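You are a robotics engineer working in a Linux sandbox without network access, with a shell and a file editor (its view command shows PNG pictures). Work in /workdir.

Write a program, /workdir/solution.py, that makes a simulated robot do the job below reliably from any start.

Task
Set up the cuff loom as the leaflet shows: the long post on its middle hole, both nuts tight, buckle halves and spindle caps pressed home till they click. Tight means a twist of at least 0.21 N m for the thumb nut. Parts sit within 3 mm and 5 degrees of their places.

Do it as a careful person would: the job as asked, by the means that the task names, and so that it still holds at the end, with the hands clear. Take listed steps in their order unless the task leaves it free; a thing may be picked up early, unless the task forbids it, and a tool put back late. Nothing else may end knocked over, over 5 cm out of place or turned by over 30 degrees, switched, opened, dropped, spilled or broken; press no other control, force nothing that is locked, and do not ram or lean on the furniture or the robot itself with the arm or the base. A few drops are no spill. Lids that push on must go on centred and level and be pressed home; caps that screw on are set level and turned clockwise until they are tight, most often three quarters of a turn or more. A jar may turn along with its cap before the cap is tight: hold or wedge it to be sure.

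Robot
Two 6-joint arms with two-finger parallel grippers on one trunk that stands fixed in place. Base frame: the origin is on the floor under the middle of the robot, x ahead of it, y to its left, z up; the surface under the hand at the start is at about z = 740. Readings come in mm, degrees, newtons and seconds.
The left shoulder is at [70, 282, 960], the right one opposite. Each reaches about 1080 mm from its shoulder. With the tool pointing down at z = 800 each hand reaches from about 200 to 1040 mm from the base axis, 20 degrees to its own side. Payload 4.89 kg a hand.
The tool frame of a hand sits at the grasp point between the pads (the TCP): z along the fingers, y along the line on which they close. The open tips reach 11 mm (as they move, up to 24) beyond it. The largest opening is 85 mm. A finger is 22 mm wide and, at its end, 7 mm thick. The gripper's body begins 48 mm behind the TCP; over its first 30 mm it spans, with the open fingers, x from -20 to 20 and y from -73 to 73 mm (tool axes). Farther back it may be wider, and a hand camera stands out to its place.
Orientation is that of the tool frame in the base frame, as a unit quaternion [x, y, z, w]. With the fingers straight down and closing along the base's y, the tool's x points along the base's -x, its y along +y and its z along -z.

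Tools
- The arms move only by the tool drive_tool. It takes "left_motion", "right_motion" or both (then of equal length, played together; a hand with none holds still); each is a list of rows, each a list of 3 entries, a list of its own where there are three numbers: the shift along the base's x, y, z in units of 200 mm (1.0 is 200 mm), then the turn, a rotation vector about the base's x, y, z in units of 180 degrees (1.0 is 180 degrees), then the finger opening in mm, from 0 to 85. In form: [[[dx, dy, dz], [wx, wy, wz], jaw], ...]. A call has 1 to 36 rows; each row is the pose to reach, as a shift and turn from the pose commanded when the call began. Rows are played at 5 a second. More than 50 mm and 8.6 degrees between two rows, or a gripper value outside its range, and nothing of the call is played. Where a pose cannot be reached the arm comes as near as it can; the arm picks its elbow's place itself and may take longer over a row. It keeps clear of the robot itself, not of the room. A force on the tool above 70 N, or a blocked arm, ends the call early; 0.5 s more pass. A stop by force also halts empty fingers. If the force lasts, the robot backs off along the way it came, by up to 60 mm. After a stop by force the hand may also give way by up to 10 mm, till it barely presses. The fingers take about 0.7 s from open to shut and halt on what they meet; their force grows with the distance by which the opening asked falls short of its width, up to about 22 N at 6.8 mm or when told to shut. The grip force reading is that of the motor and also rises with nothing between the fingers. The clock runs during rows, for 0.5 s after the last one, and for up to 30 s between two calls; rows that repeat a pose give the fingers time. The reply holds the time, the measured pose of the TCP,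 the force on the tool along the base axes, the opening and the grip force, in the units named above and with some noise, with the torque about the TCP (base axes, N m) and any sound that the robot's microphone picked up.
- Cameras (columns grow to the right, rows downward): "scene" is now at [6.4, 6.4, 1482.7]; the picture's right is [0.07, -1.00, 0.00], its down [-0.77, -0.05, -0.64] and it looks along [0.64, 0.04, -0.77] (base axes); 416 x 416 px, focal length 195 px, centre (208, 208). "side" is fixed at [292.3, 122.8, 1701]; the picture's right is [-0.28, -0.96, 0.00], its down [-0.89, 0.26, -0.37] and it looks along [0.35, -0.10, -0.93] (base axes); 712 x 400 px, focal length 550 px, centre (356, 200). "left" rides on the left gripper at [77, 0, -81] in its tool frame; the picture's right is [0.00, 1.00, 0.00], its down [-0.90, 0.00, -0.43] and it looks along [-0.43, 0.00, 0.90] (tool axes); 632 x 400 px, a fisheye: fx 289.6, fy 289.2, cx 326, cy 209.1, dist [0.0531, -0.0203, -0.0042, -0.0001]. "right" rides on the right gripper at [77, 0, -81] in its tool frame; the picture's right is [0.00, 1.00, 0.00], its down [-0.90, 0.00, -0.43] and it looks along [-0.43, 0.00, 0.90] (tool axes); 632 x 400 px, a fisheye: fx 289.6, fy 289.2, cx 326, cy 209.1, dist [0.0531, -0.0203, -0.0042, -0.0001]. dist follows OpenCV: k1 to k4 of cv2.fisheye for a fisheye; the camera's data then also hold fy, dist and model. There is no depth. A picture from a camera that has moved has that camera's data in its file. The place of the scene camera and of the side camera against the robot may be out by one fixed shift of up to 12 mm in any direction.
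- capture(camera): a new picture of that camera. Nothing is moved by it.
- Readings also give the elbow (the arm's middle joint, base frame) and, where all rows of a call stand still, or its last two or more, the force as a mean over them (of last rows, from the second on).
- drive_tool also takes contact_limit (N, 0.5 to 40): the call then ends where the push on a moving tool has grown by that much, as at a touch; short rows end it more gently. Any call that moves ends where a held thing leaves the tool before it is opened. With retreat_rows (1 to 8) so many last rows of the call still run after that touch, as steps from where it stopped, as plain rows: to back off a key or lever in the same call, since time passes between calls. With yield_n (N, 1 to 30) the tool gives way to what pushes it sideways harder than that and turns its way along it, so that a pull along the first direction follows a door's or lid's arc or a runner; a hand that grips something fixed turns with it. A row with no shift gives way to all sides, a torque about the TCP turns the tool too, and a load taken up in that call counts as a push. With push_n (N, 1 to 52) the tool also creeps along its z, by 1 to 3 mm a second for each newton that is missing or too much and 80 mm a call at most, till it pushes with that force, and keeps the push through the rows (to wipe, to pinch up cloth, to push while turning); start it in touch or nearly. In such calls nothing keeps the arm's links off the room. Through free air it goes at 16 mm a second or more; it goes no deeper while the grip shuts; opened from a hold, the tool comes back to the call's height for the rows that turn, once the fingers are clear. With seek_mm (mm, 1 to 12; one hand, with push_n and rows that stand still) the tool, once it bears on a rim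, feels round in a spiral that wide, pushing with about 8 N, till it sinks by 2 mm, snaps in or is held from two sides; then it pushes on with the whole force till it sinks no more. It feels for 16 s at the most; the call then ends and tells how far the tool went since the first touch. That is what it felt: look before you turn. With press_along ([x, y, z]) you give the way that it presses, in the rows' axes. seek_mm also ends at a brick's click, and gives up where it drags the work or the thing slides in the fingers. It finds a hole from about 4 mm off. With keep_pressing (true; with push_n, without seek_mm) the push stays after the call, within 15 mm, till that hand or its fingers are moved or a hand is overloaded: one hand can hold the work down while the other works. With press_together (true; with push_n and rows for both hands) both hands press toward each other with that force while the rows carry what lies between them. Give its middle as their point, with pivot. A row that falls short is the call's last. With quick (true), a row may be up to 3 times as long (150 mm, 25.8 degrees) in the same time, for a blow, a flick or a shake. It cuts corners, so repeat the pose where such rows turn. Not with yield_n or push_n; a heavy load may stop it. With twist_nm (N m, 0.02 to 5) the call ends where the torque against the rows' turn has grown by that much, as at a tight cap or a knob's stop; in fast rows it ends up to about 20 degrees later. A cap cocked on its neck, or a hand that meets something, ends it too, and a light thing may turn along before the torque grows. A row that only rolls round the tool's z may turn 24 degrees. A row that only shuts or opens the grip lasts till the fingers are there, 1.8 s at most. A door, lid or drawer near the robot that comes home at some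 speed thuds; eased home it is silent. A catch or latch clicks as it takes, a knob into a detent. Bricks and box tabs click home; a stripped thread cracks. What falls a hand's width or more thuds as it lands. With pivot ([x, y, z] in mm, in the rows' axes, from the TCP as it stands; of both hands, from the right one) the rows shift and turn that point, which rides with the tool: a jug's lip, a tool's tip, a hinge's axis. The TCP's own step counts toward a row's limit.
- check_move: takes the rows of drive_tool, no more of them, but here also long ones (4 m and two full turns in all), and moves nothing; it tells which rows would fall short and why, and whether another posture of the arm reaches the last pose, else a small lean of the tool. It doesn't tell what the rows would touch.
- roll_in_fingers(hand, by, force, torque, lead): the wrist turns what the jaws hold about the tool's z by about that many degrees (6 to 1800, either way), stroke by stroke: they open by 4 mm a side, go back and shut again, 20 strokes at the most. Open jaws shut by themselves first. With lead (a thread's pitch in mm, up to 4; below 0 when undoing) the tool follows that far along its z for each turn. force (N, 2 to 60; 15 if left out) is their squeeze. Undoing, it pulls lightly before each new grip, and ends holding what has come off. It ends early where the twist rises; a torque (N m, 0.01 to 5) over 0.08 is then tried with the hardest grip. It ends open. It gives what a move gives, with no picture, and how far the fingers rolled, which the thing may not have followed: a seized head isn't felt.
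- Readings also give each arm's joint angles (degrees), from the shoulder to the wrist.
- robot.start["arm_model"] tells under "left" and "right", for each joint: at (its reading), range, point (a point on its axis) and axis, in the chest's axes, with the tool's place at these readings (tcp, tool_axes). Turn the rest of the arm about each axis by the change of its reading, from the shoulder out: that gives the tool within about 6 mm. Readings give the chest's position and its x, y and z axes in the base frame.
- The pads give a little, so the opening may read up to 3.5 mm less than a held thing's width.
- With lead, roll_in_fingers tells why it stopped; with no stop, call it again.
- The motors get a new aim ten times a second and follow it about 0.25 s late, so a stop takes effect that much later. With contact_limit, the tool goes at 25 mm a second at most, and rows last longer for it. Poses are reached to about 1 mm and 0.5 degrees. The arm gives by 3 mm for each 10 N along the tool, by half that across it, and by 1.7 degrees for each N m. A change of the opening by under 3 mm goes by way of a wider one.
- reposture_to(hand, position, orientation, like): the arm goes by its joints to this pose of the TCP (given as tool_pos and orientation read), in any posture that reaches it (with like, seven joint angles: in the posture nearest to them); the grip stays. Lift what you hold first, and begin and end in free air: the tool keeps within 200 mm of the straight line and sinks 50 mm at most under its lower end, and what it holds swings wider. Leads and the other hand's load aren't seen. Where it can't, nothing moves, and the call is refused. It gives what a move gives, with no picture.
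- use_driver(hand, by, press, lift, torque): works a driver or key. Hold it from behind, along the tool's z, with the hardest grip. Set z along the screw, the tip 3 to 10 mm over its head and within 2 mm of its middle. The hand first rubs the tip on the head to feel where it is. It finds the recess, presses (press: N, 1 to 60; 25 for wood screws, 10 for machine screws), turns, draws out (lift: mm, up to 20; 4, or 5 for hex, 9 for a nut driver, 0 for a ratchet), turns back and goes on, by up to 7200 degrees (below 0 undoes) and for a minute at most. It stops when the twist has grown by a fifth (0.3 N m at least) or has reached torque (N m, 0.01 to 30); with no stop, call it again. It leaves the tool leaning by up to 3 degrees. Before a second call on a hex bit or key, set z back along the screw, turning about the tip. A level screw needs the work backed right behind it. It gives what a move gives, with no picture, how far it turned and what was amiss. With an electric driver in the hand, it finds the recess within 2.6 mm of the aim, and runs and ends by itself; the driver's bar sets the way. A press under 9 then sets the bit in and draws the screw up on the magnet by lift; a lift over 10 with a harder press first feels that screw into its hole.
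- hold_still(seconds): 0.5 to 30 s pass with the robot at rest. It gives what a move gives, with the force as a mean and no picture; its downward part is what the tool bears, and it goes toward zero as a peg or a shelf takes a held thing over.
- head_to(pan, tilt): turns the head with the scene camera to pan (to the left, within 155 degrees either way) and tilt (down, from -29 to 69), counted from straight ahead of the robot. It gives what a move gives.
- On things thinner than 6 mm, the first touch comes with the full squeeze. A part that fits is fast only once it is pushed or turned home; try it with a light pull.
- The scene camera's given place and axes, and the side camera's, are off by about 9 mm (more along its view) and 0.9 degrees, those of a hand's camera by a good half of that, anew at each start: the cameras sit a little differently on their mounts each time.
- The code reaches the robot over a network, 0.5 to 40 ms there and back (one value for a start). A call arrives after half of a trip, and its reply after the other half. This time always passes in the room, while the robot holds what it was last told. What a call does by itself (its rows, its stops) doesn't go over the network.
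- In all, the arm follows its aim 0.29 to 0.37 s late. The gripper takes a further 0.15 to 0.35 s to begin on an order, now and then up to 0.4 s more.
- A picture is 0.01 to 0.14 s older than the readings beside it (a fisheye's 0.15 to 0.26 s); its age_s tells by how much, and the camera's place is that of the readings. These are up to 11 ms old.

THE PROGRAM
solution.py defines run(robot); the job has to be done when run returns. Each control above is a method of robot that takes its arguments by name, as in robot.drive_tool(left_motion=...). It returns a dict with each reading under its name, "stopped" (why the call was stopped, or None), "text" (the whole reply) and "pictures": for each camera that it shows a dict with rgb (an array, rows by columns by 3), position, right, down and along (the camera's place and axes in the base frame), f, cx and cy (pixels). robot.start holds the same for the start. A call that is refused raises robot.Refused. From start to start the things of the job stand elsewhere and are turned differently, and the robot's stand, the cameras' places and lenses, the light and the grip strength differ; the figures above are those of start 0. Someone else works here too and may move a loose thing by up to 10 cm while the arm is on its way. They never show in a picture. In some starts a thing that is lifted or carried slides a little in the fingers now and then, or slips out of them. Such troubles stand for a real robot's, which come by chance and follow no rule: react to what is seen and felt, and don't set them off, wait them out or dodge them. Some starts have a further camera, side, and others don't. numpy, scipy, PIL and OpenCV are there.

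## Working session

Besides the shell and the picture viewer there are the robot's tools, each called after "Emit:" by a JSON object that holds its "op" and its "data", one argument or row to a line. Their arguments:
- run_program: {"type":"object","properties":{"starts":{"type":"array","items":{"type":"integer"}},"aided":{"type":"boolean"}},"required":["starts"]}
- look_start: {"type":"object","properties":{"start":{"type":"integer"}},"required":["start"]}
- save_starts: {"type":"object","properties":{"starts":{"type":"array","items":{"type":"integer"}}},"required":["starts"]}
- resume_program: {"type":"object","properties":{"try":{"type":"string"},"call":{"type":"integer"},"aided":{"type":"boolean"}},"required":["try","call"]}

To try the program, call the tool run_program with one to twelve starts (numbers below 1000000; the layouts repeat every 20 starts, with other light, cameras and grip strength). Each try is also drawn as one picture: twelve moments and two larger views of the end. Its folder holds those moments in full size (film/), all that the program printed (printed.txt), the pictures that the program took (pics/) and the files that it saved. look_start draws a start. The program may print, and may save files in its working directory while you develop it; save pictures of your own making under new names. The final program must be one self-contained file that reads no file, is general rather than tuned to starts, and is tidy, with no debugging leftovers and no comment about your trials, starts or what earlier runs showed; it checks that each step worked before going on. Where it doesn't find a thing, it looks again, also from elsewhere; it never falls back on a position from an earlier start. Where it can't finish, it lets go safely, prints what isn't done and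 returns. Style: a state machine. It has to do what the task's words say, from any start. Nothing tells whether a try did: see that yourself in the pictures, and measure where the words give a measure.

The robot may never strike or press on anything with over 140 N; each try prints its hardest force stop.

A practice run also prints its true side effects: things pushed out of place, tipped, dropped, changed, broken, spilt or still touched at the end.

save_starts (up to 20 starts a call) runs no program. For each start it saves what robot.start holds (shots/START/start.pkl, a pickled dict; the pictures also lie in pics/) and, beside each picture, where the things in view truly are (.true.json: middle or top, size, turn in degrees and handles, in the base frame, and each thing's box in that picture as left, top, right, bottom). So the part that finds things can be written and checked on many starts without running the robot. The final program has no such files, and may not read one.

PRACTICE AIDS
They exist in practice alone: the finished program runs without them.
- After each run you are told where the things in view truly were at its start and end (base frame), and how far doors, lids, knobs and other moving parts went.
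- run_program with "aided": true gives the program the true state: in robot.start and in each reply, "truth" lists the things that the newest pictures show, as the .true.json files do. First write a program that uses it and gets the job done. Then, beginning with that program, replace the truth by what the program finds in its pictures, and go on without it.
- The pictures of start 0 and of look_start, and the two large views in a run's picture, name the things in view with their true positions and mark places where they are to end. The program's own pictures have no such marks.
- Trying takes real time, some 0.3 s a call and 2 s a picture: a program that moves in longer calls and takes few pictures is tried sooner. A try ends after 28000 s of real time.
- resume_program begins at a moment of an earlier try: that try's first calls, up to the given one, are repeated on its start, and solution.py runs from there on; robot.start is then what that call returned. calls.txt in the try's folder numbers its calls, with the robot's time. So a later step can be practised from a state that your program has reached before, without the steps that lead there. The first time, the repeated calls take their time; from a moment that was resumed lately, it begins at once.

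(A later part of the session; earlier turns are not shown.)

```bash
cd /workdir && cat src/a_head.py src/b_geom.py src/e_arm.py src/f_bench.py src/g_jobs.py src/h_work.py
```

```text
"""Sets up the cuff loom: posts, thumb nuts, buckle halves, spindles, bobbins and caps.

Things are found by colour in the hand cameras' pictures and measured by fitting the edges of
their shapes. A state machine takes the leaflet's steps in order, checks each and repeats what
didn't work. Lengths are in mm, angles in degrees, forces in N.
"""
from functools import cached_property, lru_cache
from itertools import product

import cv2
import numpy as np
from scipy.spatial.transform import Rotation

# ----------------------------------------------------------------------------- poses

UP = np.array([0.0, 0.0, 1.0])


def unit(v):
    v = np.asarray(v, float)
    return v / np.maximum(np.linalg.norm(v, axis=-1, keepdims=True), 1e-12)


def wrap(angle, period=360.0):
    return (angle + period / 2) % period - period / 2


def turn(vector):
    """Rotation matrix of a rotation vector in degrees."""
    return cv2.Rodrigues(np.radians(np.asarray(vector, float)))[0]


def turn_vector(matrix):
    return Rotation.from_matrix(matrix).as_rotvec(degrees=True)


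def heading(vector):
    return float(np.degrees(np.arctan2(vector[1], vector[0])))


def aligned(axis):
    """The attitude with its z along an axis and its y level."""
    return turn([0, 0, heading(axis)]) @ turn([0, np.degrees(np.arccos(np.clip(axis[2], -1, 1))), 0])


def distance(a, b):
    return float(np.linalg.norm(np.subtract(a, b)))


def cheapest(options):
    """The option with the lowest first entry."""
    return min(options, key=lambda option: option[0])


def best_first(options):
    return sorted(options, key=lambda option: -option[0])


class Pose:
    """A rigid frame: rotation R and origin p."""

    def __init__(self, R=None, p=(0, 0, 0)):
        self.R = np.eye(3) if R is None else np.array(R, float)
        self.p = np.array(p, float)

    @staticmethod
    def flat(x, y, z, yaw=0.0):
        return Pose(turn([0, 0, yaw]), (x, y, z))

    def __matmul__(self, other):
        return Pose(self.R @ other.R, self.R @ other.p + self.p)

    def __call__(self, points):
        return np.asarray(points, float) @ self.R.T + self.p

    def inv(self):
        return Pose(self.R.T, -self.R.T @ self.p)

    def shifted(self, shift):
        return Pose(self.R, self.p + shift)

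    def at_height(self, z):
        return Pose(self.R, (*self.p[:2], z))

    def turned(self, vector, point):
        """This frame turned about a point."""
        return Pose(turn(vector), point) @ self.shifted(-point)

    @property
    def yaw(self):
        return heading(self.R[:, 0])

    @property
    def tilt(self):
        return float(np.degrees(np.arccos(np.clip(self.R[2, 2], -1, 1))))


def pointing_down(point, yaw):
    """The tool pose with the fingers straight down and its x (the camera's side) toward yaw."""
    return Pose(turn([0, 0, yaw]) @ np.diag([1.0, -1.0, -1.0]), point)


def facing(tool):
    """The yaw that a tool would have without its lean."""
    return heading(tool.R[:, 1]) + 90


class Unknown:
    """A pose that a fit may move, by about `spread` along and about the axes of `frame`."""

    def __init__(self, pose, spread, frame=None):
        self.pose, self.frame = pose, frame or Pose(p=pose.p)
        self.local, self.spread = self.frame.inv() @ pose, np.array(spread, float)
        self.free, self.values = np.flatnonzero(self.spread), np.zeros(6)

    def moved(self, step):
        values = self.values + step
        return self.frame @ Pose(turn(values[3:]), values[:3]) @ self.local

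    def move(self, step):
        self.pose, self.values = self.moved(step), self.values + step
# ----------------------------------------------------------------------------- arms

ARM_LENGTH, WRIST_ASIDE, WRIST_LENGTH, HAND_LENGTH = 807.0, 133.0, 100.0, 242.0
WRIST_RANGE, MOST_LEAN, GIVE = 163.0, 62.0, 0.15


class Fault(Exception):
    """Something didn't go as it should; the message says what."""


class Arm:
    """One arm with its camera: its last readings, the pose it was last told (aim), ways to move."""

    def __init__(self, robot, side):
        self.robot, self.side = robot, side
        self.sign = 1.0 if side == "left" else -1.0
        self.shoulder = np.array([70.0, 282.0 * self.sign, 960.0])
        self.base = np.array([60.0, 420.0 * self.sign, 960.0])
        self.mount = Unknown(MOUNT, MOUNT_SPREAD, MOUNT)
        self.read(robot.start)
        self.jaw, self.held_width = min(self.width, 85.0), None

    def read(self, reply, path=()):
        """Takes in the reply to a move along a path of poses.

        The aim is where the path ended or was cut short, unless the unloaded tool is far from it.
        """
        self.text, self.stopped, self.width = reply["text"], reply.get("stopped"), reply[f"{self.side}_width"]
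        self.pose = Pose(Rotation.from_quat(reply[f"{self.side}_orientation"]).as_matrix(),
                         reply[f"{self.side}_tool_pos"])
        force, along = np.array(reply[f"{self.side}_force"]), self.pose.R[:, 2]
        self.aim = self.pose.shifted(-GIVE * (force + along * (force @ along)))
        if path and "row's line" in self.text:
            i = max(1, np.argmin([distance(pose.p, self.aim.p) for pose in path]))
            way = unit(path[i].p - path[i - 1].p)
            told = path[i].shifted(way * ((self.aim.p - path[i].p) @ way))
        elif path and not self.stopped:
            told = path[-1]
        else:
            return
        shift, twist = self.aim.p - told.p, turn_vector(self.aim.R @ told.R.T)
        if np.linalg.norm(shift) < 3.5 and np.linalg.norm(twist) < 2:
            self.aim = Pose(turn(0.15 * twist) @ told.R, told.p + 0.15 * shift)

    def view(self, reply=None):
        reply = reply or self.robot.capture(camera=self.side)
        return View(reply["pictures"][self.side], self.pose, self.width, self.mount)

    def drive(self, steps, **options):
        """Plays (pose, opening) steps in as many calls as they need. Tells if one was stopped."""
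        for first in range(0, len(steps), 36):
            part, start = steps[first:first + 36], self.aim
            rows = [[((pose.p - start.p) / 200).tolist(), (turn_vector(pose.R @ start.R.T) / 180).tolist(),
                     float(jaw)] for pose, jaw in part]
            reply = self.robot.drive_tool(**{f"{self.side}_motion": rows}, **options)
            self.read(reply, [] if "push_n" in options else [start] + [pose for pose, _ in part])
            self.jaw = part[-1][1]
            if self.held_width and (self.width < self.held_width - 5 or "left the tool" in self.text):
                self.held_width = None
                raise Fault("the part slipped out of the fingers")
            if "out of reach" in self.text:
                raise Fault(f"the {self.side} hand can't reach that far")
            if self.stopped:
                if not options:
                    raise Fault(f"the {self.side} hand was stopped: {self.stopped}")
                return True
        return False

    def wrist(self, pose):
        """About how far the last joint stands from its middle at this pose."""
        return wrap(facing(pose) - 180 - heading(pose.p - HAND_LENGTH * pose.R[:, 2] - self.shoulder))

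    def stretch(self, pose):
        """How far upper arm and forearm are stretched at a pose, as a share of their length."""
        wrist = pose.p - HAND_LENGTH * pose.R[:, 2] - self.base
        sine, cosine = unit([pose.R[:, 2] @ unit(wrist * (1, 1, 0)), -pose.R[2, 2]])
        out = np.sqrt(max(wrist[:2] @ wrist[:2] - WRIST_ASIDE ** 2, 0))
        return np.hypot(out - WRIST_LENGTH * cosine, wrist[2] - WRIST_LENGTH * sine) / ARM_LENGTH

    def strain(self, pose, swing=0.0):
        """How awkward it is to work at a pose and to rise from it; infinite if it can't be done."""
        lean, stretches = 180 - pose.tilt, [self.stretch(pose.shifted(z * UP)) for z in (0, 100)]
        wrist = (abs(self.wrist(pose)) + swing + lean / 2) / WRIST_RANGE
        if max(*stretches, 0.24 / min(stretches), wrist, lean / MOST_LEAN) > 1 or pose.p[0] < 250:
            return np.inf
        return 3 * max(stretches) ** 6 + wrist ** 4 + max(0.0, -self.sign * pose.p[1] - 100) / 100

    def within_reach(self, pose):
        """A pose drawn toward the arm's base as far as need be."""
        while self.stretch(pose) > 1:
            pose = pose.shifted(5 * unit((self.base - pose.p) * (1, 1, 0)))
        return pose

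    def line(self, start, end, jaw, step=40.0, twist=8.0):
        """Steps along a straight line, turning the way that keeps the wrist within its range."""
        shift, spin = end.p - start.p, wrap(facing(end) - facing(start))
        spin += 360 * round((self.wrist(end) - self.wrist(start) + wrap(
            heading(end.p - self.shoulder) - heading(start.p - self.shoulder)) - spin) / 360)
        lean = turn_vector(start.R.T @ turn(-spin * UP) @ end.R)
        angle = abs(spin) + np.linalg.norm(lean)
        count = int(max(1, np.ceil(np.linalg.norm(shift) / step), np.ceil(angle / twist)))
        return [(Pose(turn(spin * t * UP) @ start.R @ turn(lean * t), start.p + shift * t), jaw)
                for t in np.arange(1, count + 1) / count]

    def move(self, *targets, jaw=None, step=40.0, twist=8.0, rest=1, **options):
        """Goes through poses, each with the step given or as (pose, its own step)."""
        jaw, steps, at = self.jaw if jaw is None else jaw, [], self.aim
        for target in targets:
            pose, length = target if isinstance(target, tuple) else (target, step)
            steps += self.line(at, pose, jaw, length, twist)
            at = pose
        return self.drive(steps + steps[-1:] * rest, **options)

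    def travel(self, goal, jaw=None):
        """Goes to a pose at the higher of both ends' levels, crossing and turning near the robot."""
        def corner(pose, x):
            point = np.array([x, pose.p[1], level])
            swing = heading(point - self.shoulder) - heading(pose.p - self.shoulder)
            return self.within_reach(Pose(turn(swing * UP) @ pose.R, point))
        start = self.aim
        level = max(start.p[2], goal.p[2]) + 25 * distance(start.R[2], goal.R[2])
        lean = max(np.hypot(*pose.R[:2, 2]) for pose in (start, goal))
        x = max(min(start.p[0], goal.p[0]), 290 + HAND_LENGTH * lean)
        self.move(corner(start, start.p[0]), corner(start, x), corner(goal, x), corner(goal, goal.p[0]), goal,
                  jaw=jaw, step=30 if self.held_width else 40, rest=2)

    def rise(self, height):
        self.move(self.within_reach(self.aim.at_height(max(height, self.aim.p[2]))), step=20)

    def grip(self, jaw):
        self.held_width = None
        self.drive([(self.aim, jaw)])

    def park(self):
        goal = pointing_down((430, 540 * self.sign, 1000), 180)
        if distance(self.aim.p, goal.p) > 20:
            self.travel(goal)
# ----------------------------------------------------------------------------- the table

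GROUPS = ((SHORT_POST, LONG_POST), (ORANGE,), (GREEN,), (TONGUE, SOCKET), (NUT, NUT), (CAP, CAP))


class Bench:
    """What is known of the things on the table, and ways to look at them."""

    def __init__(self, arms):
        self.arms, self.loose, self.mounted = arms, [], []
        self.bed = self.block = self.clutter = self.busy = self.first = None

    def bodies(self, *without):
        things = (*self.loose, *self.mounted, self.block, self.bed)
        return [thing.body for thing in things if thing and thing not in without]

    def use(self, arm):
        """Makes room for an arm."""
        for other in self.arms:
            if other is not arm:
                other.park()

    def overview(self, x=600.0):
        """Pictures of the whole table from high up."""
        views = []
        for arm in self.arms:
            self.use(arm)
            for y in (150, 440):
                arm.travel(arm.within_reach(pointing_down((x, y * arm.sign, 1030), 90 * arm.sign)), jaw=85)
                views.append(arm.view())
        return views

    def circle(self, arm, point, stations):
        """Pictures of a point from stations round it, each (yaw, height, distance back)."""
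        self.use(arm)
        views = []
        for yaw, z, back in stations:
            pose = pointing_down((*point[:2], z), yaw)
            arm.travel(arm.within_reach(pose.shifted(-back * pose.R[:, 0])), jaw=85)
            views.append(arm.view())
        return views

    def look_round(self, spot, visit):
        """Pictures of a spot from high enough to touch nothing that may stand there."""
        arm = cheapest((distance(arm.base[:2], spot[:2]) + 0.3 * distance(arm.aim.p, spot), arm)
                       for arm in self.arms)[1]
        point = np.clip(spot[:2], (340, -560), (780, 560))
        swing, back = ((60, 20), (90, -35), (35, 70))[visit % 3]
        return self.circle(arm, point, ((180 - swing, 925, 10), (180, 925, back), (180 + swing, 925, 10)))

    def pick_out(self, views, groups, least, calibrated=True):
        """The best candidates for the parts of each group."""
        things = []
        for group in groups:
            wanted, others = list(group), [thing.body for thing in things]
            for merit, thing in standing(views, list(dict.fromkeys(group)), others, calibrated):
                if merit > least and thing.kind in wanted:
                    wanted.remove(thing.kind)
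                    things.append(thing)
        return things

    def survey(self, views):
        """Calibrates both cameras on parts seen from far and near, and finds the bed and the parts."""
        self.loose, self.bed, self.block = [], None, None
        views = views + self.overview()
        anchors, close = self.pick_out(views, GROUPS[:4], 0.62, calibrated=False), []
        if not anchors:
            raise Fault("none of the parts is in sight")
        for arm in self.arms[::-1]:
            anchor = cheapest((distance(thing.middle[:2], (520, 200 * arm.sign)) - 6 * thing.kind.shape.middle[2],
                               thing) for thing in anchors)[1]
            close += [(view, anchor) for view in
                      self.circle(arm, anchor.middle, ((180, 930, 60), (105, 860, 15), (255, 860, 15)))]
        views = views + [view for view, _ in close]
        calibrate(views, anchors)
        if any(likeness([view], anchor.kind, anchor.pose) < 0.7 for view, anchor in close):
            raise Fault("the close pictures don't show the parts where the overview did")
        self.loose = self.pick_out(views, GROUPS, 0.68)
        calibrate(views, self.loose)
        if not self.find_bed(views):
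            raise Fault("the bed isn't in sight")
        self.find_block(views)
        self.find_clutter(views)
        self.first = views, self.bodies()

    def move_bed(self, pose):
        for thing in self.mounted:
            thing.pose = pose @ self.bed.pose.inv() @ thing.pose
        self.bed = self.bed or Thing(BED, pose)
        self.bed.pose = pose

    def find_bed(self, views, others=()):
        """Looks for the bed all over the table. Tells whether it was found."""
        pose, share = bed_in(views, [*self.bodies(self.bed, *self.mounted), *others])
        if share > 0.55:
            self.move_bed(pose)
        return share > 0.55

    def check_bed(self, views, others=()):
        """Measures the bed again where it was. Tells whether it's still there."""
        pose, share = fit(views, *self.bed.body, (1.5, 1.5, 0, 0, 0, 0.4), (5, 3, 2),
                          others=[*self.bodies(self.bed), *others])
        if share > 0.5:
            self.move_bed(pose)
        return share > 0.5

    def find_block(self, views):
        """The block is the wooden thing near the bed in which two spindles stand."""
        best, others = 0.9, self.bodies()
        for merit, block in standing(views, [BLOCK], others):
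            seeing = showing(views, block.middle) or views
            fits = [settle(seeing, SPINDLE, block.pose @ place, others, (1, 1, 0, 0, 0, 0), (3, 2))
                    for place in IN_BLOCK]
            merit += np.mean([share for share, _ in fits]) - distance(block.middle, self.bed.middle) / 1000
            if merit > best:
                best, self.block, spindles = merit, block, [Thing(SPINDLE, pose) for _, pose in fits]
        if self.block:
            self.loose += spindles
        return bool(self.block)

    def find_clutter(self, views):
        """Notes where there are other things: where no picture shows the bare table, and how busy it looks."""
        bare, rough, seen = np.transpose([
            [view.sample(mask.astype(np.float32), view.project(Relief.GRID))
             for mask in (*view.masks("table"), *view.masks("rough"), view.clear)] for view in views], (1, 0, 2, 3))
        unknown = Relief(self.bodies()).heights[..., -1] <= TABLE
        covered = cv2.medianBlur((bare.max(0) < 0.5).astype(np.uint8), 9)
        self.clutter = Relief([], 40.0 * unknown * covered)
        self.busy = cv2.GaussianBlur(rough.sum(0) * unknown / (seen.sum(0) + 0.1), (0, 0), 12)

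    def candidates(self, views, kind, spot, hints, was_seen):
        """Where views of a spot, or of the whole table, may show a missing part, as (merit, thing).

        It may be at one of the hinted poses. Elsewhere it must rest on something, and a part that
        was seen in the survey can't be a thing that has lain there since then.
        """
        def doubt(thing):
            seeing = showing(first_views, thing.middle)[:3] if was_seen and kind is not SPINDLE else []
            old = likeness(seeing, kind, thing.pose, near(first_bodies, thing.middle, 60)) if seeing else 0
            return max(0.0, old - 0.2) + 0.5 * self.busy[tuple(self.clutter.cells(thing.middle)[::-1])]

        def add(candidates):
            for merit, thing in candidates:
                points = thing.pose(kind.shape.points)
                sunk = max(TABLE - points[:, 2].min(), *(shape.depth(pose.inv()(points)) for shape, pose in others))
                found.append((merit - np.clip((abs(sunk) - 1.5) / 20, 0, 0.3) - doubt(thing), thing))

        (first_views, first_bodies), others, found = self.first, self.bodies(), []
        for hint, (spread, handicap) in product(hints, (((1, 1, 3, 1, 1, 1), 0), (ANYHOW, 0.06))):
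            merit, pose = settle(showing(views, hint.p)[:3] or views, kind, hint, others, spread, (5, 3, 2, 2))
            found.append((merit - handicap, Thing(kind, kind.plainest(pose))))
        if kind is not SPINDLE:
            add(standing(views, [kind], others, rests=RESTS[:2]))
            add(tumbled(views, kind, others, doubt) if all(merit < 0.85 for merit, _ in found) else ())
        elif spot is not None:
            add(SpindleFinder(views, spot, others).candidates())
        return ranked(found)
# ----------------------------------------------------------------------------- the leaflet

TOUCH, SWING, PITCH = 4.0, 45.0, 1.25
SNUG, TIGHT, TIGHTEST = 0.12, 0.245, 0.32
DETOUR, MOST_TRIES, MOST_FAULTS = 20.0, 24, 14


class Job:
    """One part to mount, at `place` on the part of the job `base`, or on the bed.

    It goes there along `way` (its own axes), with its point `tip` entering `entry` before, and is
    pushed home with `force`.
    """

    def __init__(self, name, kind, place, entry, force, base=None, tip=(0, 0, 0), way=(0, 0, -1), clicks=False):
        self.name, self.kind, self.place, self.base = name, kind, place, base
        self.entry, self.force, self.tip, self.clicks = entry, force, tip, clicks
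        self.axes = np.array([way, (0, 1, 0), np.cross(way, (0, 1, 0))], float)
        self.slack = 4.5 if kind.is_round and not clicks else 2.0
        self.thing = None


def leaflet():
    """The jobs in the leaflet's order."""
    posts = [Job(kind.name, kind, Pose.flat(x, 0, BED_TOP, yaw) @ Pose(p=(hole, 0, 0)), 24, 10, tip=(-hole, 0, 0))
             for kind, x, yaw, hole in zip((SHORT_POST, LONG_POST), STUDS.values(), (0, 180), (44, 64.3))]
    nuts = [Job(f"nut of the {name} post", NUT, Pose.flat(x, 0, STUD_TOP - 9), 9, 6) for name, x in STUDS.items()]
    buckles = [Job(kind.name, kind, Pose.flat(x, 0, BUCKLE_BASE, 180), 25, 16, post, (tip, 0, BUCKLE / 2), (1, 0, 0),
                   clicks=True)
               for kind, x, tip, post in zip((TONGUE, SOCKET), (22.7, 10.3), (24, 0), posts)]
    spindles = [Job(f"spindle of the {name} bobbin", SPINDLE, Pose.flat(x, y, 4), 14, 7)
                for name, (x, y) in TAB_HOLES.items()]
    bobbins = [Job(kind.name, kind, Pose.flat(0, 0, 18), 57, 8, spindle)
               for kind, spindle in zip((ORANGE, GREEN), spindles)]
    caps = [Job(f"cap of the {name} bobbin", CAP, Pose.flat(0, 0, 65), 10, 12, spindle, clicks=True)
            for name, spindle in zip(TAB_HOLES, spindles)]
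    return posts + nuts + buckles + spindles + bobbins + caps


def likeliest(misses):
    """Where, across its way, a part is most likely to enter after it didn't at these offsets."""
    offsets = np.array(list(product(np.arange(-4, 4.1, 0.25), repeat=2)))
    odds = -2 * np.log1p((offsets ** 2).sum(1))
    for miss in misses:
        odds -= 3 * np.exp(-2 * ((offsets - miss) ** 2).sum(1))
    return offsets[odds.argmax()]
# ----------------------------------------------------------------------------- planning

class Planner:
    """Chooses how to take a part, how to bring it to its place, and where to set it down."""

    def __init__(self, bench):
        self.bench, self.failed = bench, []

    def home(self, job):
        """Where a job's part is to go."""
        return (job.base.thing if job.base else self.bench.bed).pose @ job.place

    def cost(self, arm, tool, hold, relief, swing=0.0):
        """How bad a tool pose is: for the arm, for things nearby, and for tall things far out."""
        strain = arm.strain(tool, swing)
        if np.isinf(strain):
            return strain
        hand = tool(hand_points(hold.width, hold.opening))
        outward = (1 + tool.R[0, 0] + 10 * max(0.0, -tool.R[0, 2])) * np.interp(tool.p[0], (550, 750), (0.2, 2))
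        failed = sum(distance(tool.p, other.p) < 10 and distance(tool.R, other.R) < 0.6 for other in self.failed)
        return strain + relief.cost(hand) + min(self.bench.clutter.cost(hand), 16) / 2 + outward + 15 * failed

    def placing(self, job, arm, hold, in_hand, part):
        """The best tool pose that brings a part held so to its place, as (cost, pose)."""
        relief = Relief(self.bench.bodies(part, job.base and job.base.thing))
        turns, swing = (job.kind.turns[::18], SWING) if job.kind is NUT else (job.kind.turns, 0.0)
        tools = [self.home(job) @ spin @ in_hand.inv() for spin in turns]
        return cheapest((self.cost(arm, tool, hold, relief, swing), tool) for tool in tools)

    def taking(self, job, part, arms):
        """The best way to take a part, as (cost, arm, tool pose, hold)."""
        kind, relief, plans = part.kind, Relief(self.bench.bodies(part)), []
        for arm, hold in product(arms, kind.holds):
            onward = min(self.placing(job, arm, hold, hold.grasp.inv(), part)[0], DETOUR) + hold.penalty
            for spin in kind.turns:
                tool = part.pose @ spin @ hold.grasp
                plans.append((self.cost(arm, tool, hold, relief) + onward, arm, tool, hold))
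        best = cheapest(plans)
        if best[0] > DETOUR + 10:
            own = Relief([part.body])
            for hold in kind.odd_holds(part.pose):
                if DETOUR + hold.penalty > best[0]:
                    break
                tool = part.pose @ hold.grasp
                onward = DETOUR + hold.penalty + own.cost(tool(hand_points(hold.width, hold.opening, False)))
                for arm in arms if onward < best[0] else ():
                    best = cheapest((best, (self.cost(arm, tool, hold, relief) + onward, arm, tool, hold)))
        return best

    def setting_down(self, job, arm, hold, in_hand, part):
        """The tool pose that stands a held part most upright on a free spot that both arms reach."""
        relief, corners = Relief(self.bench.bodies(part)), part.kind.shape.corners
        hand, leans = hand_points(hold.width, hold.opening), []
        for lean in range(-45, 61, 3):
            tool = pointing_down((0, 0, 0), 0) @ Pose(turn([0, lean, 0]))
            bottom = (tool @ in_hand)(corners)[:, 2].min()
            fall = max(0.0, bottom - tool(hand)[:, 2].min() + 1)
            leans.append((part.kind.plainest(tool @ in_hand).tilt + abs(lean) / 10 + fall + fall ** 2 / 4,
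                          tool.at_height(TABLE - bottom + fall)))
        tool = cheapest(leans)[1]
        tool = tool.shifted(-(tool @ in_hand)(part.kind.shape.middle) * (1, 1, 0))
        taken = np.maximum(relief.heights[..., 0], self.bench.clutter.heights[..., 0]) > TABLE
        room = cv2.distanceTransform((~taken).astype(np.uint8), cv2.DIST_L2, 3) * Relief.CELL - part.kind.shape.radius
        spots = np.array(list(product(range(340, 720, 20), range(-300, 301, 20), (0,))), float)
        x, y = relief.cells(spots).T
        costs = 400 / np.clip(room[y, x], 0.1, 70) + (spots[:, 1] / 120) ** 2
        options = []
        for i, yaw in product(np.argsort(costs)[:25], range(0, 360, 20)):
            pose = Pose.flat(*spots[i], yaw) @ tool
            astray = 0.0 if part.kind.is_round else abs(wrap((pose @ in_hand).yaw - self.home(job).yaw)) / 90
            options.append((costs[i] + astray + self.cost(arm, pose, hold, relief), pose))
        return cheapest(options)[1]
```

```bash
cd /workdir && cat src/c_shape.py src/c_shape2.py src/c_shape3.py src/c_shape4.py
```

```text
# ----------------------------------------------------------------------------- shapes

# For each material, the mix of red, green and blue in which it stands out from grey things.
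CONTRAST = {
    "red": (1.0, -0.5, -0.5), "blue": (-0.9, 0.0, 0.9), "brass": (0.5, 0.5, -1.0),
    "orange": (0.9, 0.0, -0.9), "green": (-0.3, 1.0, -0.7), "wood": (1.0, 0.0, -1.0),
    "black": (-0.33, -0.33, -0.33), "metal": (0.0, 0.0, 0.0),
}
MATERIALS = list(CONTRAST)
MIX = np.array([CONTRAST[m] for m in MATERIALS] + [(0.0, 0.0, 0.0)])
METAL = MATERIALS.index("metal")


def circle(x, y, z, radius, sides=24):
    a = np.arange(sides) * 2 * np.pi / sides
    return np.c_[x + radius * np.cos(a), y + radius * np.sin(a), np.full(sides, z)]


class Shape:
    """A thing made of convex solids, with points along its edges and the faces beside them."""

    def __init__(self, spacing=2.0, rounding=0.0):
        self.spacing, self.rounding = spacing, rounding
        self.solids = []
        self.samples = []

    def solid(self, lower, upper, material, smooth=False, edges=True):
        """The convex solid between two rings of corners."""
        lower, upper = np.array(lower, float), np.array(upper, float)
        middle = (lower.mean(0) + upper.mean(0)) / 2
        lower_next, upper_next = np.roll(lower, -1, 0), np.roll(upper, -1, 0)
        normals = [np.cross(upper_next - lower, upper - lower_next)]
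        for ring in (lower, upper):
            normals.append(np.cross(ring - ring[0], np.roll(ring, -1, 0) - ring[0]).sum(0)[None])
        normals = unit(np.vstack(normals))
        anchors = np.vstack([lower, lower[:1], upper[:1]])
        normals *= np.sign(((anchors - middle) * normals).sum(1))[:, None]
        self.solids.append((normals, (normals * anchors).sum(1), MATERIALS.index(material),
                            np.vstack([lower, upper])))
        for i in range(len(lower) if edges else 0):
            self.edge(lower[i], lower_next[i], normals[i], normals[-2], material)
            self.edge(upper[i], upper_next[i], normals[i], normals[-1], material)
            self.edge(lower[i], upper[i], normals[i], normals[(i - 1) % len(lower)], material, smooth)
        return self

    def edge(self, a, b, face, other_face, material, smooth=False, hole=False):
        count = max(1, int(np.linalg.norm(b - a) / self.spacing + 0.123))
        for t in (np.arange(count) + 0.5) / count:
            self.samples.append([*(a + t * (b - a)), *unit(b - a), *face, *other_face,
                                 MATERIALS.index(material), smooth, hole])

    def box(self, x0, x1, y0, y1, z0, z1, material, edges=True):
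        corners = [(x0, y0), (x1, y0), (x1, y1), (x0, y1)]
        return self.solid([(*c, z0) for c in corners], [(*c, z1) for c in corners], material,
                          edges=edges)

    def wedge(self, back, front, material):
        """A taper along x between two rectangles, each (x, y0, y1, z0, z1)."""
        rings = [[(x, y0, z0), (x, y1, z0), (x, y1, z1), (x, y0, z1)]
                 for x, y0, y1, z0, z1 in (back, front)]
        return self.solid(*rings, material)

    def round(self, x, y, z0, z1, radius, material, top_radius=None, sides=24, edges=True):
        grow = 2 / (1 + np.cos(np.pi / sides))
        return self.solid(circle(x, y, z0, radius * grow, sides),
                          circle(x, y, z1, (top_radius or radius) * grow, sides),
                          material, smooth=True, edges=edges)

    def hole(self, x, y, z, radius, material, side=1.0):
        """The rim of a hole in a level face."""
        rim = circle(x, y, z, radius * 1.009, 24)
        for a, b in zip(rim, np.roll(rim, -1, 0)):
            self.edge(a, b, side * UP, unit(np.array([x, y, z]) - (a + b) / 2), material, hole=True)
        return self

    def done(self):
        table = np.array(self.samples, float).reshape(-1, 15)
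        self.points, self.tangents = table[:, 0:3], table[:, 3:6]
        self.faces = table[:, 6:12].reshape(-1, 2, 3)
        self.material = table[:, 12].astype(int)
        self.smooth, self.is_hole = table[:, 13] > 0, table[:, 14] > 0
        self.corners = np.vstack([s[3] for s in self.solids])
        self.starts = np.cumsum([0] + [len(s[3]) for s in self.solids])
        self.middles = np.array([s[3].mean(0) for s in self.solids])
        self.radii = np.array([np.linalg.norm(s[3] - s[3].mean(0), axis=1).max() for s in self.solids])
        self.middle = (self.corners.min(0) + self.corners.max(0)) / 2
        self.radius = np.linalg.norm(self.corners - self.middle, axis=1).max()
        return self

    def rounded(self, index, rays):
        """Where these points of the outline show along these rays, the edges being rounded."""
        faces, side = self.faces[index], unit(np.cross(rays, self.tangents[index]))
        inward = faces.sum(1) / (1 + faces.prod(1).sum(1))[:, None]
        side *= np.sign((side * inward).sum(1))[:, None]
        outline = (np.einsum("nfk,nk->nf", faces, rays).prod(1) < 0) & ~self.is_hole[index]
        return self.points[index] + self.rounding * (side - inward) * outline[:, None]

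    def in_the_way(self, eye, point, material):
        """The solids that may hide a point of some material, or be taken for it."""
        return [i for i, (normals, offsets, own, _) in enumerate(self.solids)
                if own == material or not ((normals @ eye > offsets) & (normals @ point > offsets)).any()]

    def depth(self, points):
        """How far the deepest of some points lies inside the shape; below 0 if all are outside."""
        return max((offsets - points @ normals.T).min(1).max() for normals, offsets, _, _ in self.solids)

    def cast(self, origin, rays):
        """How far each ray goes till it meets the shape, and the material there (-1: none)."""
        depth, material = np.full(len(rays), np.inf), np.full(len(rays), -1)
        toward = self.middles - origin
        close = (toward ** 2).sum(1)[:, None] - (toward @ rays.T) ** 2 <= self.radii[:, None] ** 2
        for i in np.flatnonzero(close.any(1)):
            (normals, offsets, own, _), index = self.solids[i], np.flatnonzero(close[i])
            slope = normals @ rays[index].T + 1e-12
            t = (offsets - normals @ origin)[:, None] / slope
            enter, leave = np.where(slope < 0, t, -np.inf).max(0), np.where(slope > 0, t, np.inf).min(0)
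            hit = (enter < leave) & (enter > 0) & (enter < depth[index])
            depth[index[hit]], material[index[hit]] = enter[hit], own
        return depth, material
# ----------------------------------------------------------------------------- the kit

BED_TOP, STUD_TOP, FOOT, BUCKLE_BASE, BUCKLE = 18.0, 42.0, 8.0, 48.5, 12.6
STUDS = {"short": -185.0, "long": 165.0}
TAB_HOLES = {"orange": (-45.0, 75.0), "green": (45.0, 75.0)}


def bed_shape():
    """The origin is under the long plate's middle; x runs to the long post, y to the tab."""
    shape = Shape(5.0).box(-219.5, 219.5, -41.8, 41.8, 0, 17.7, "metal")
    shape.box(-69.9, 69.9, 41.8, 104.9, 0, 17.7, "metal")
    for side in (1, -1):
        shape.box(-215, 215, side * 21, side * 25, 17.7, 21.8, "metal")
    shape.spacing = 1.5
    for x, y in TAB_HOLES.values():
        shape.hole(x, y, BED_TOP, 4.2, "metal")
    for x in STUDS.values():
        shape.round(x, 0, BED_TOP, STUD_TOP, 3.7, "metal", sides=16)
    return shape.done()


def add_prongs(shape, x, z, material):
    low, high, tip = z - 3.6, z + 3.6, (z - 2.05, z + 2.05)
    shape.box(x, x + 20, -2.4, 2.4, low, high, material)
    shape.wedge((x + 20, -2.4, 2.4, low, high), (x + 24.3, -1.35, 1.35, *tip), material)
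    for side in (1, -1):
        shape.box(x, x + 10.5, side * 9.7, side * 12.6, low, high, material)
        shape.box(x + 10.5, x + 15.5, side * 9.7, side * 13.8, low, high, material)
        shape.wedge((x + 15.5, side * 9.7, side * 13.8, low, high),
                    (x + 23.4, side * 8.1, side * 10.3, *tip), material)
    return shape


def add_socket(shape, x, z, material):
    top = z + BUCKLE
    shape.box(x - 8.4, x, -16.85, 16.85, z, top, material)
    shape.box(x - 31.7, x - 26.2, -16.85, 16.85, z, top, material)
    shape.box(x - 26.2, x - 8.4, -11.65, 11.65, z + 0.4, z + 2, material)
    return shape.box(x - 26.2, x - 8.4, -11.65, 11.65, top - 2, top - 0.4, material)


def add_loop(shape, x):
    for side in (1, -1):
        shape.box(x - 9.6, x, side * 13.3, side * 16.7, 3.3, 9.5, "red")
    return shape.box(x - 13.8, x - 9.6, -16.7, 16.7, 3.3, 9.5, "red")


def post_shape(foot_length, holes):
    """The origin is under the tower's middle; x is the way that the buckle faces."""
    shape = Shape(1.5, 1.1).box(-foot_length, 8.5, -20, 20, 0, FOOT, "blue")
    shape.box(-8.5, 8.5, -20, 20, FOOT, BUCKLE_BASE, "blue")
    for x in holes:
        shape.hole(x, 0, FOOT, 4.7, "blue")
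    return shape


def long_post_shape():
    shape = post_shape(96.3, (-44.2, -64.3, -84.4))
    shape.box(-9.3, 10.3, -16.7, 16.7, BUCKLE_BASE, BUCKLE_BASE + BUCKLE, "black")
    return add_prongs(shape, 10.3, BUCKLE_BASE + BUCKLE / 2, "black").done()


def short_post_shape():
    return add_socket(post_shape(55.95, (-44.0,)), 22.7, BUCKLE_BASE, "black").done()


def tongue_shape():
    shape = Shape(1.5, 0.7).box(-11.4, 0, -16.6, 16.6, 0, BUCKLE, "red")
    return add_loop(add_prongs(shape, 0, BUCKLE / 2, "red"), -11.4).done()


def socket_shape():
    return add_loop(add_socket(Shape(1.5, 0.7), 0, 0, "red"), -31.5).done()


def nut_shape():
    shape = Shape(1.5, 0.7).round(0, 0, 5, 15, 14.6, "brass").round(0, 0, 0, 5, 7.7, "brass")
    shape.hole(0, 0, 15, 4.2, "brass").hole(0, 0, 0, 4.2, "brass", -1)
    return shape.hole(0, 0, 0, 7.7, "brass", -1).done()


def spindle_shape():
    shape = Shape(1.5).round(0, 0, 0, 14, 4, "metal", sides=16).round(0, 0, 14, 18, 9, "metal")
    shape.round(0, 0, 18, 73.8, 3.9, "metal", sides=16)
    return shape.round(0, 0, 73.8, 75, 3.9, "metal", 2.8, sides=16).done()


def bobbin_shape(colour):
    shape = Shape(2.0, 0.6).round(0, 0, 3.2, 40.8, 22.4, colour)
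    shape.round(0, 0, 0, 3.2, 26, colour, sides=48).round(0, 0, 40.8, 44, 26, colour, sides=48)
    return shape.hole(0, 0, 44, 4.45, colour).hole(0, 0, 0, 4.45, colour, -1).done()


def cap_shape():
    shape = Shape(1.5, 0.4).round(0, 0, 0, 13.5, 9.85, "black")
    return shape.round(0, 0, 13.5, 17.8, 9.85, "black", 6.1).done()


def block_shape():
    """The wooden block in which the spindles are kept."""
    return Shape(2.0).box(-49.7, 49.7, -19.7, 19.7, 0, 15.7, "wood").done()
# ----------------------------------------------------------------------------- the hand

def tip_reach(opening):
    """How far the finger tips stand beyond the TCP."""
    return float(np.sqrt(57.49 ** 2 - (opening / 2 - 5.7) ** 2) - 33.0)


def gripper_shape(opening):
    """Rough bodies of both fingers in the tool frame, to know what they hide."""
    shape, tip = Shape(), tip_reach(opening)
    for side in (1, -1):
        for half, inner, outer, back, front in ((11.8, -0.6, 8.5, -38, 0), (9, 7, 14.5, -45, -2),
                                                (20.5, -2, 16, -80, -35), (15, 12, 36, -80, -41),
                                                (15, 30, 50, -90, -55)):
            shape.box(-half, half, side * (opening / 2 + inner), side * (opening / 2 + outer),
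                      tip + back, tip + front, "black", edges=False)
    return shape.box(-21, 21, -40, 40, -80, -38, "black", edges=False).done()


@lru_cache(maxsize=None)
def hand_points(width, opening, swept=True):
    """Points all over the hand as it opens round a width, with the room it sweeps in closing."""
    tip, half, points = tip_reach(width), opening / 2, []
    for box in ((-11, 11, width / 2 if swept else half, half + 8, tip - 38, tip),
                (-11, 11, half, half + 14.5, tip - 38, tip - 12),
                (-20, 20, half, min(half + 36, 73), tip - 55, tip - 35),
                (-20, 20, 0, min(half + 50, 73), -80, tip - 55),
                (-45, 45, 0, 45, -200, -78), (40, 105, 0, 30, -110, -64)):
        low, high = np.array(box[::2]), np.array(box[1::2])
        spacing = 5 if high[2] > tip - 20 else 10
        steps = [np.linspace(a, b, int((b - a) / spacing) + 2) for a, b in zip(low, high)]
        grid = np.array(list(product(*steps)))
        points.append(grid[((grid == low) | (grid == high)).any(1)])
    return np.vstack([np.vstack(points) * (1, side, 1) for side in (1, -1)])
# ----------------------------------------------------------------------------- parts and holds

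class Hold:
    """A way to grip a part: the tool's pose in the part's frame, and the width between the pads.

    With a `direct` hold the part can be mounted; with any other it has to be set down first.
    """

    def __init__(self, grasp, width, spare=16.0, penalty=0.0, direct=True, shrink=5.0):
        self.grasp, self.width, self.opening, self.narrowest = grasp, width, width + spare, width - shrink
        self.penalty, self.direct = penalty, direct


class Kind:
    """A sort of part.

    Upright, it is gripped across its y: `grip` is its width there and the x and z of the finger
    tips. Lying otherwise it is taken by one of the `pinches`: (point, yaw of the tool, width).
    """

    def __init__(self, name, shape, material, size, grip=(0, 0, 0), pinches=(), is_round=False,
                 reversible=False):
        self.name, self.shape, self.material, self.size = name, shape, material, size
        self.pinches, self.is_round, self.reversible = pinches, is_round, reversible
        self.turns = [Pose.flat(0, 0, 0, yaw) for yaw in range(0, 360, 10 if is_round else 360)]
        width, x, z = grip
        self.holds = [Hold(pointing_down((x, 0, z + tip_reach(width)), yaw), width, penalty=penalty)
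                      for yaw, penalty in ((180, 0), (0, 3))[:1 if is_round else 2]]

    def pinch_frames(self, pose):
        """Ways to set the pads on a part that lies so: (frame, width, shrinkage, tilt left after setting down).

        Besides its pinches, a short round part may be grabbed from any side; it then settles between the pads.
        """
        for spin, (point, yaw, width), lean in product(self.turns, self.pinches, range(-180, 180, 5)):
            for side in (0,) if self.is_round else (0, 180):
                frame = spin @ pointing_down(point, yaw + side) @ Pose(turn([0, lean, 0]))
                yield frame, width, 5, max(0, lean - 55, -33 - lean) + abs(lean) / 8
        for yaw, lean in product(range(0, 360, 10), (-20, 0, 20, 40)) if self.is_round and self is not SPINDLE else ():
            frame = pose.inv() @ pointing_down(pose(self.shape.middle), yaw) @ Pose(turn([0, lean, 0]))
            across = frame.inv()(self.shape.corners)[:, 1]
            width = round(np.ptp(across))
            yield frame @ Pose(p=(0, across.min() + width / 2, 0)), width, width / 2, pose.tilt + 30

    def odd_holds(self, pose):
        """Holds with a leaning tool for a part that lies so, the best first."""
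        holds = []
        for frame, width, shrink, tilt_left in self.pinch_frames(pose):
            tool = pose @ frame
            if abs(tool.R[2, 1]) < 0.45 and tool.tilt > 119:
                penalty = tilt_left / 2 + 10 * abs(tool.R[2, 1]) + ((180 - tool.tilt) / 30) ** 2
                for across, beyond, spare in product((0, -4, 4, -7.5, 7.5), (9, 5.5, 3), (16, 8)):
                    slight = (across / 5) ** 2 + 12 / beyond + 16 / spare
                    holds.append(Hold(frame @ Pose(p=(across, 0, beyond - tip_reach(width))), width, spare,
                                      penalty + slight, self is SPINDLE, shrink))
        return sorted(holds, key=lambda hold: hold.penalty)

    def plainest(self, pose):
        """Of the poses in which a part is the same, the most upright, with a round one's y level."""
        middle = self.shape.middle
        if self.reversible and pose.tilt > 90:
            pose = pose @ Pose().turned([180, 0, 0], middle)
        if self.is_round:
            pose = Pose(aligned(pose.R[:, 2]), pose.p)
        return pose


class Thing:
    def __init__(self, kind, pose):
        self.kind, self.pose = kind, pose

    @property
    def middle(self):
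        return self.pose(self.kind.shape.middle)

    @property
    def corners(self):
        return self.pose(self.kind.shape.corners)

    @property
    def body(self):
        return self.kind.shape, self.pose


BED = Kind("bed", bed_shape(), "metal", 220)
POST_PINCHES = [((0, 0, 28), 0, 40), ((0, 0, 14), 0, 40), ((0, 9, 26), 90, 17), ((0, -9, 26), 90, 17)]
SHORT_POST = Kind("short post", short_post_shape(), "blue", 50, (40, 0, 19.3),
                  [*POST_PINCHES, ((-30, 0, 4), 0, 40)])
LONG_POST = Kind("long post", long_post_shape(), "blue", 62, (40, 0, 19.3),
                 [*POST_PINCHES, ((-40, 0, 4), 0, 40)])
TONGUE = Kind("buckle tongue", tongue_shape(), "red", 33, (34, -13, 2),
              [((-8, 0, 6.3), 0, 34), ((-0.5, 0, 6.3), 90, 49)], reversible=True)
SOCKET = Kind("buckle socket", socket_shape(), "red", 36, (34, -31, 2),
              [((-31, 0, 6.3), 0, 34), ((-5, 0, 6.3), 0, 34), ((-22.6, 0, 6.3), 90, 45.5)], reversible=True)
NUT = Kind("thumb nut", nut_shape(), "brass", 27, (29.5, 0, 7), [((0, 0, z), 0, 29.5) for z in (10, 8.5)], is_round=True)
HUB = Shape(1.5).round(0, 0, 0, 5, 7.7, "brass", edges=False).hole(0, 0, 0, 7.7, "brass", -1).done()
SPINDLE = Kind("spindle", spindle_shape(), "metal", 26, (8, 0, 53),
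               [((0, 0, z), 0, 8) for z in (36, 48, 60)], is_round=True)
ORANGE, GREEN = (Kind(f"{colour} bobbin", bobbin_shape(colour), colour, 54, (52, 0, 30), [((0, 0, 22), 0, 45)],
                      is_round=True, reversible=True) for colour in ("orange", "green"))
CAP = Kind("spindle cap", cap_shape(), "black", 20, (20, 0, 4), [((0, 0, 8), 0, 20)], is_round=True)
BLOCK = Kind("spindle block", block_shape(), "wood", 62)
IN_BLOCK = [Pose(p=(x, 0, 4)) for x in (-26, 26)]
```

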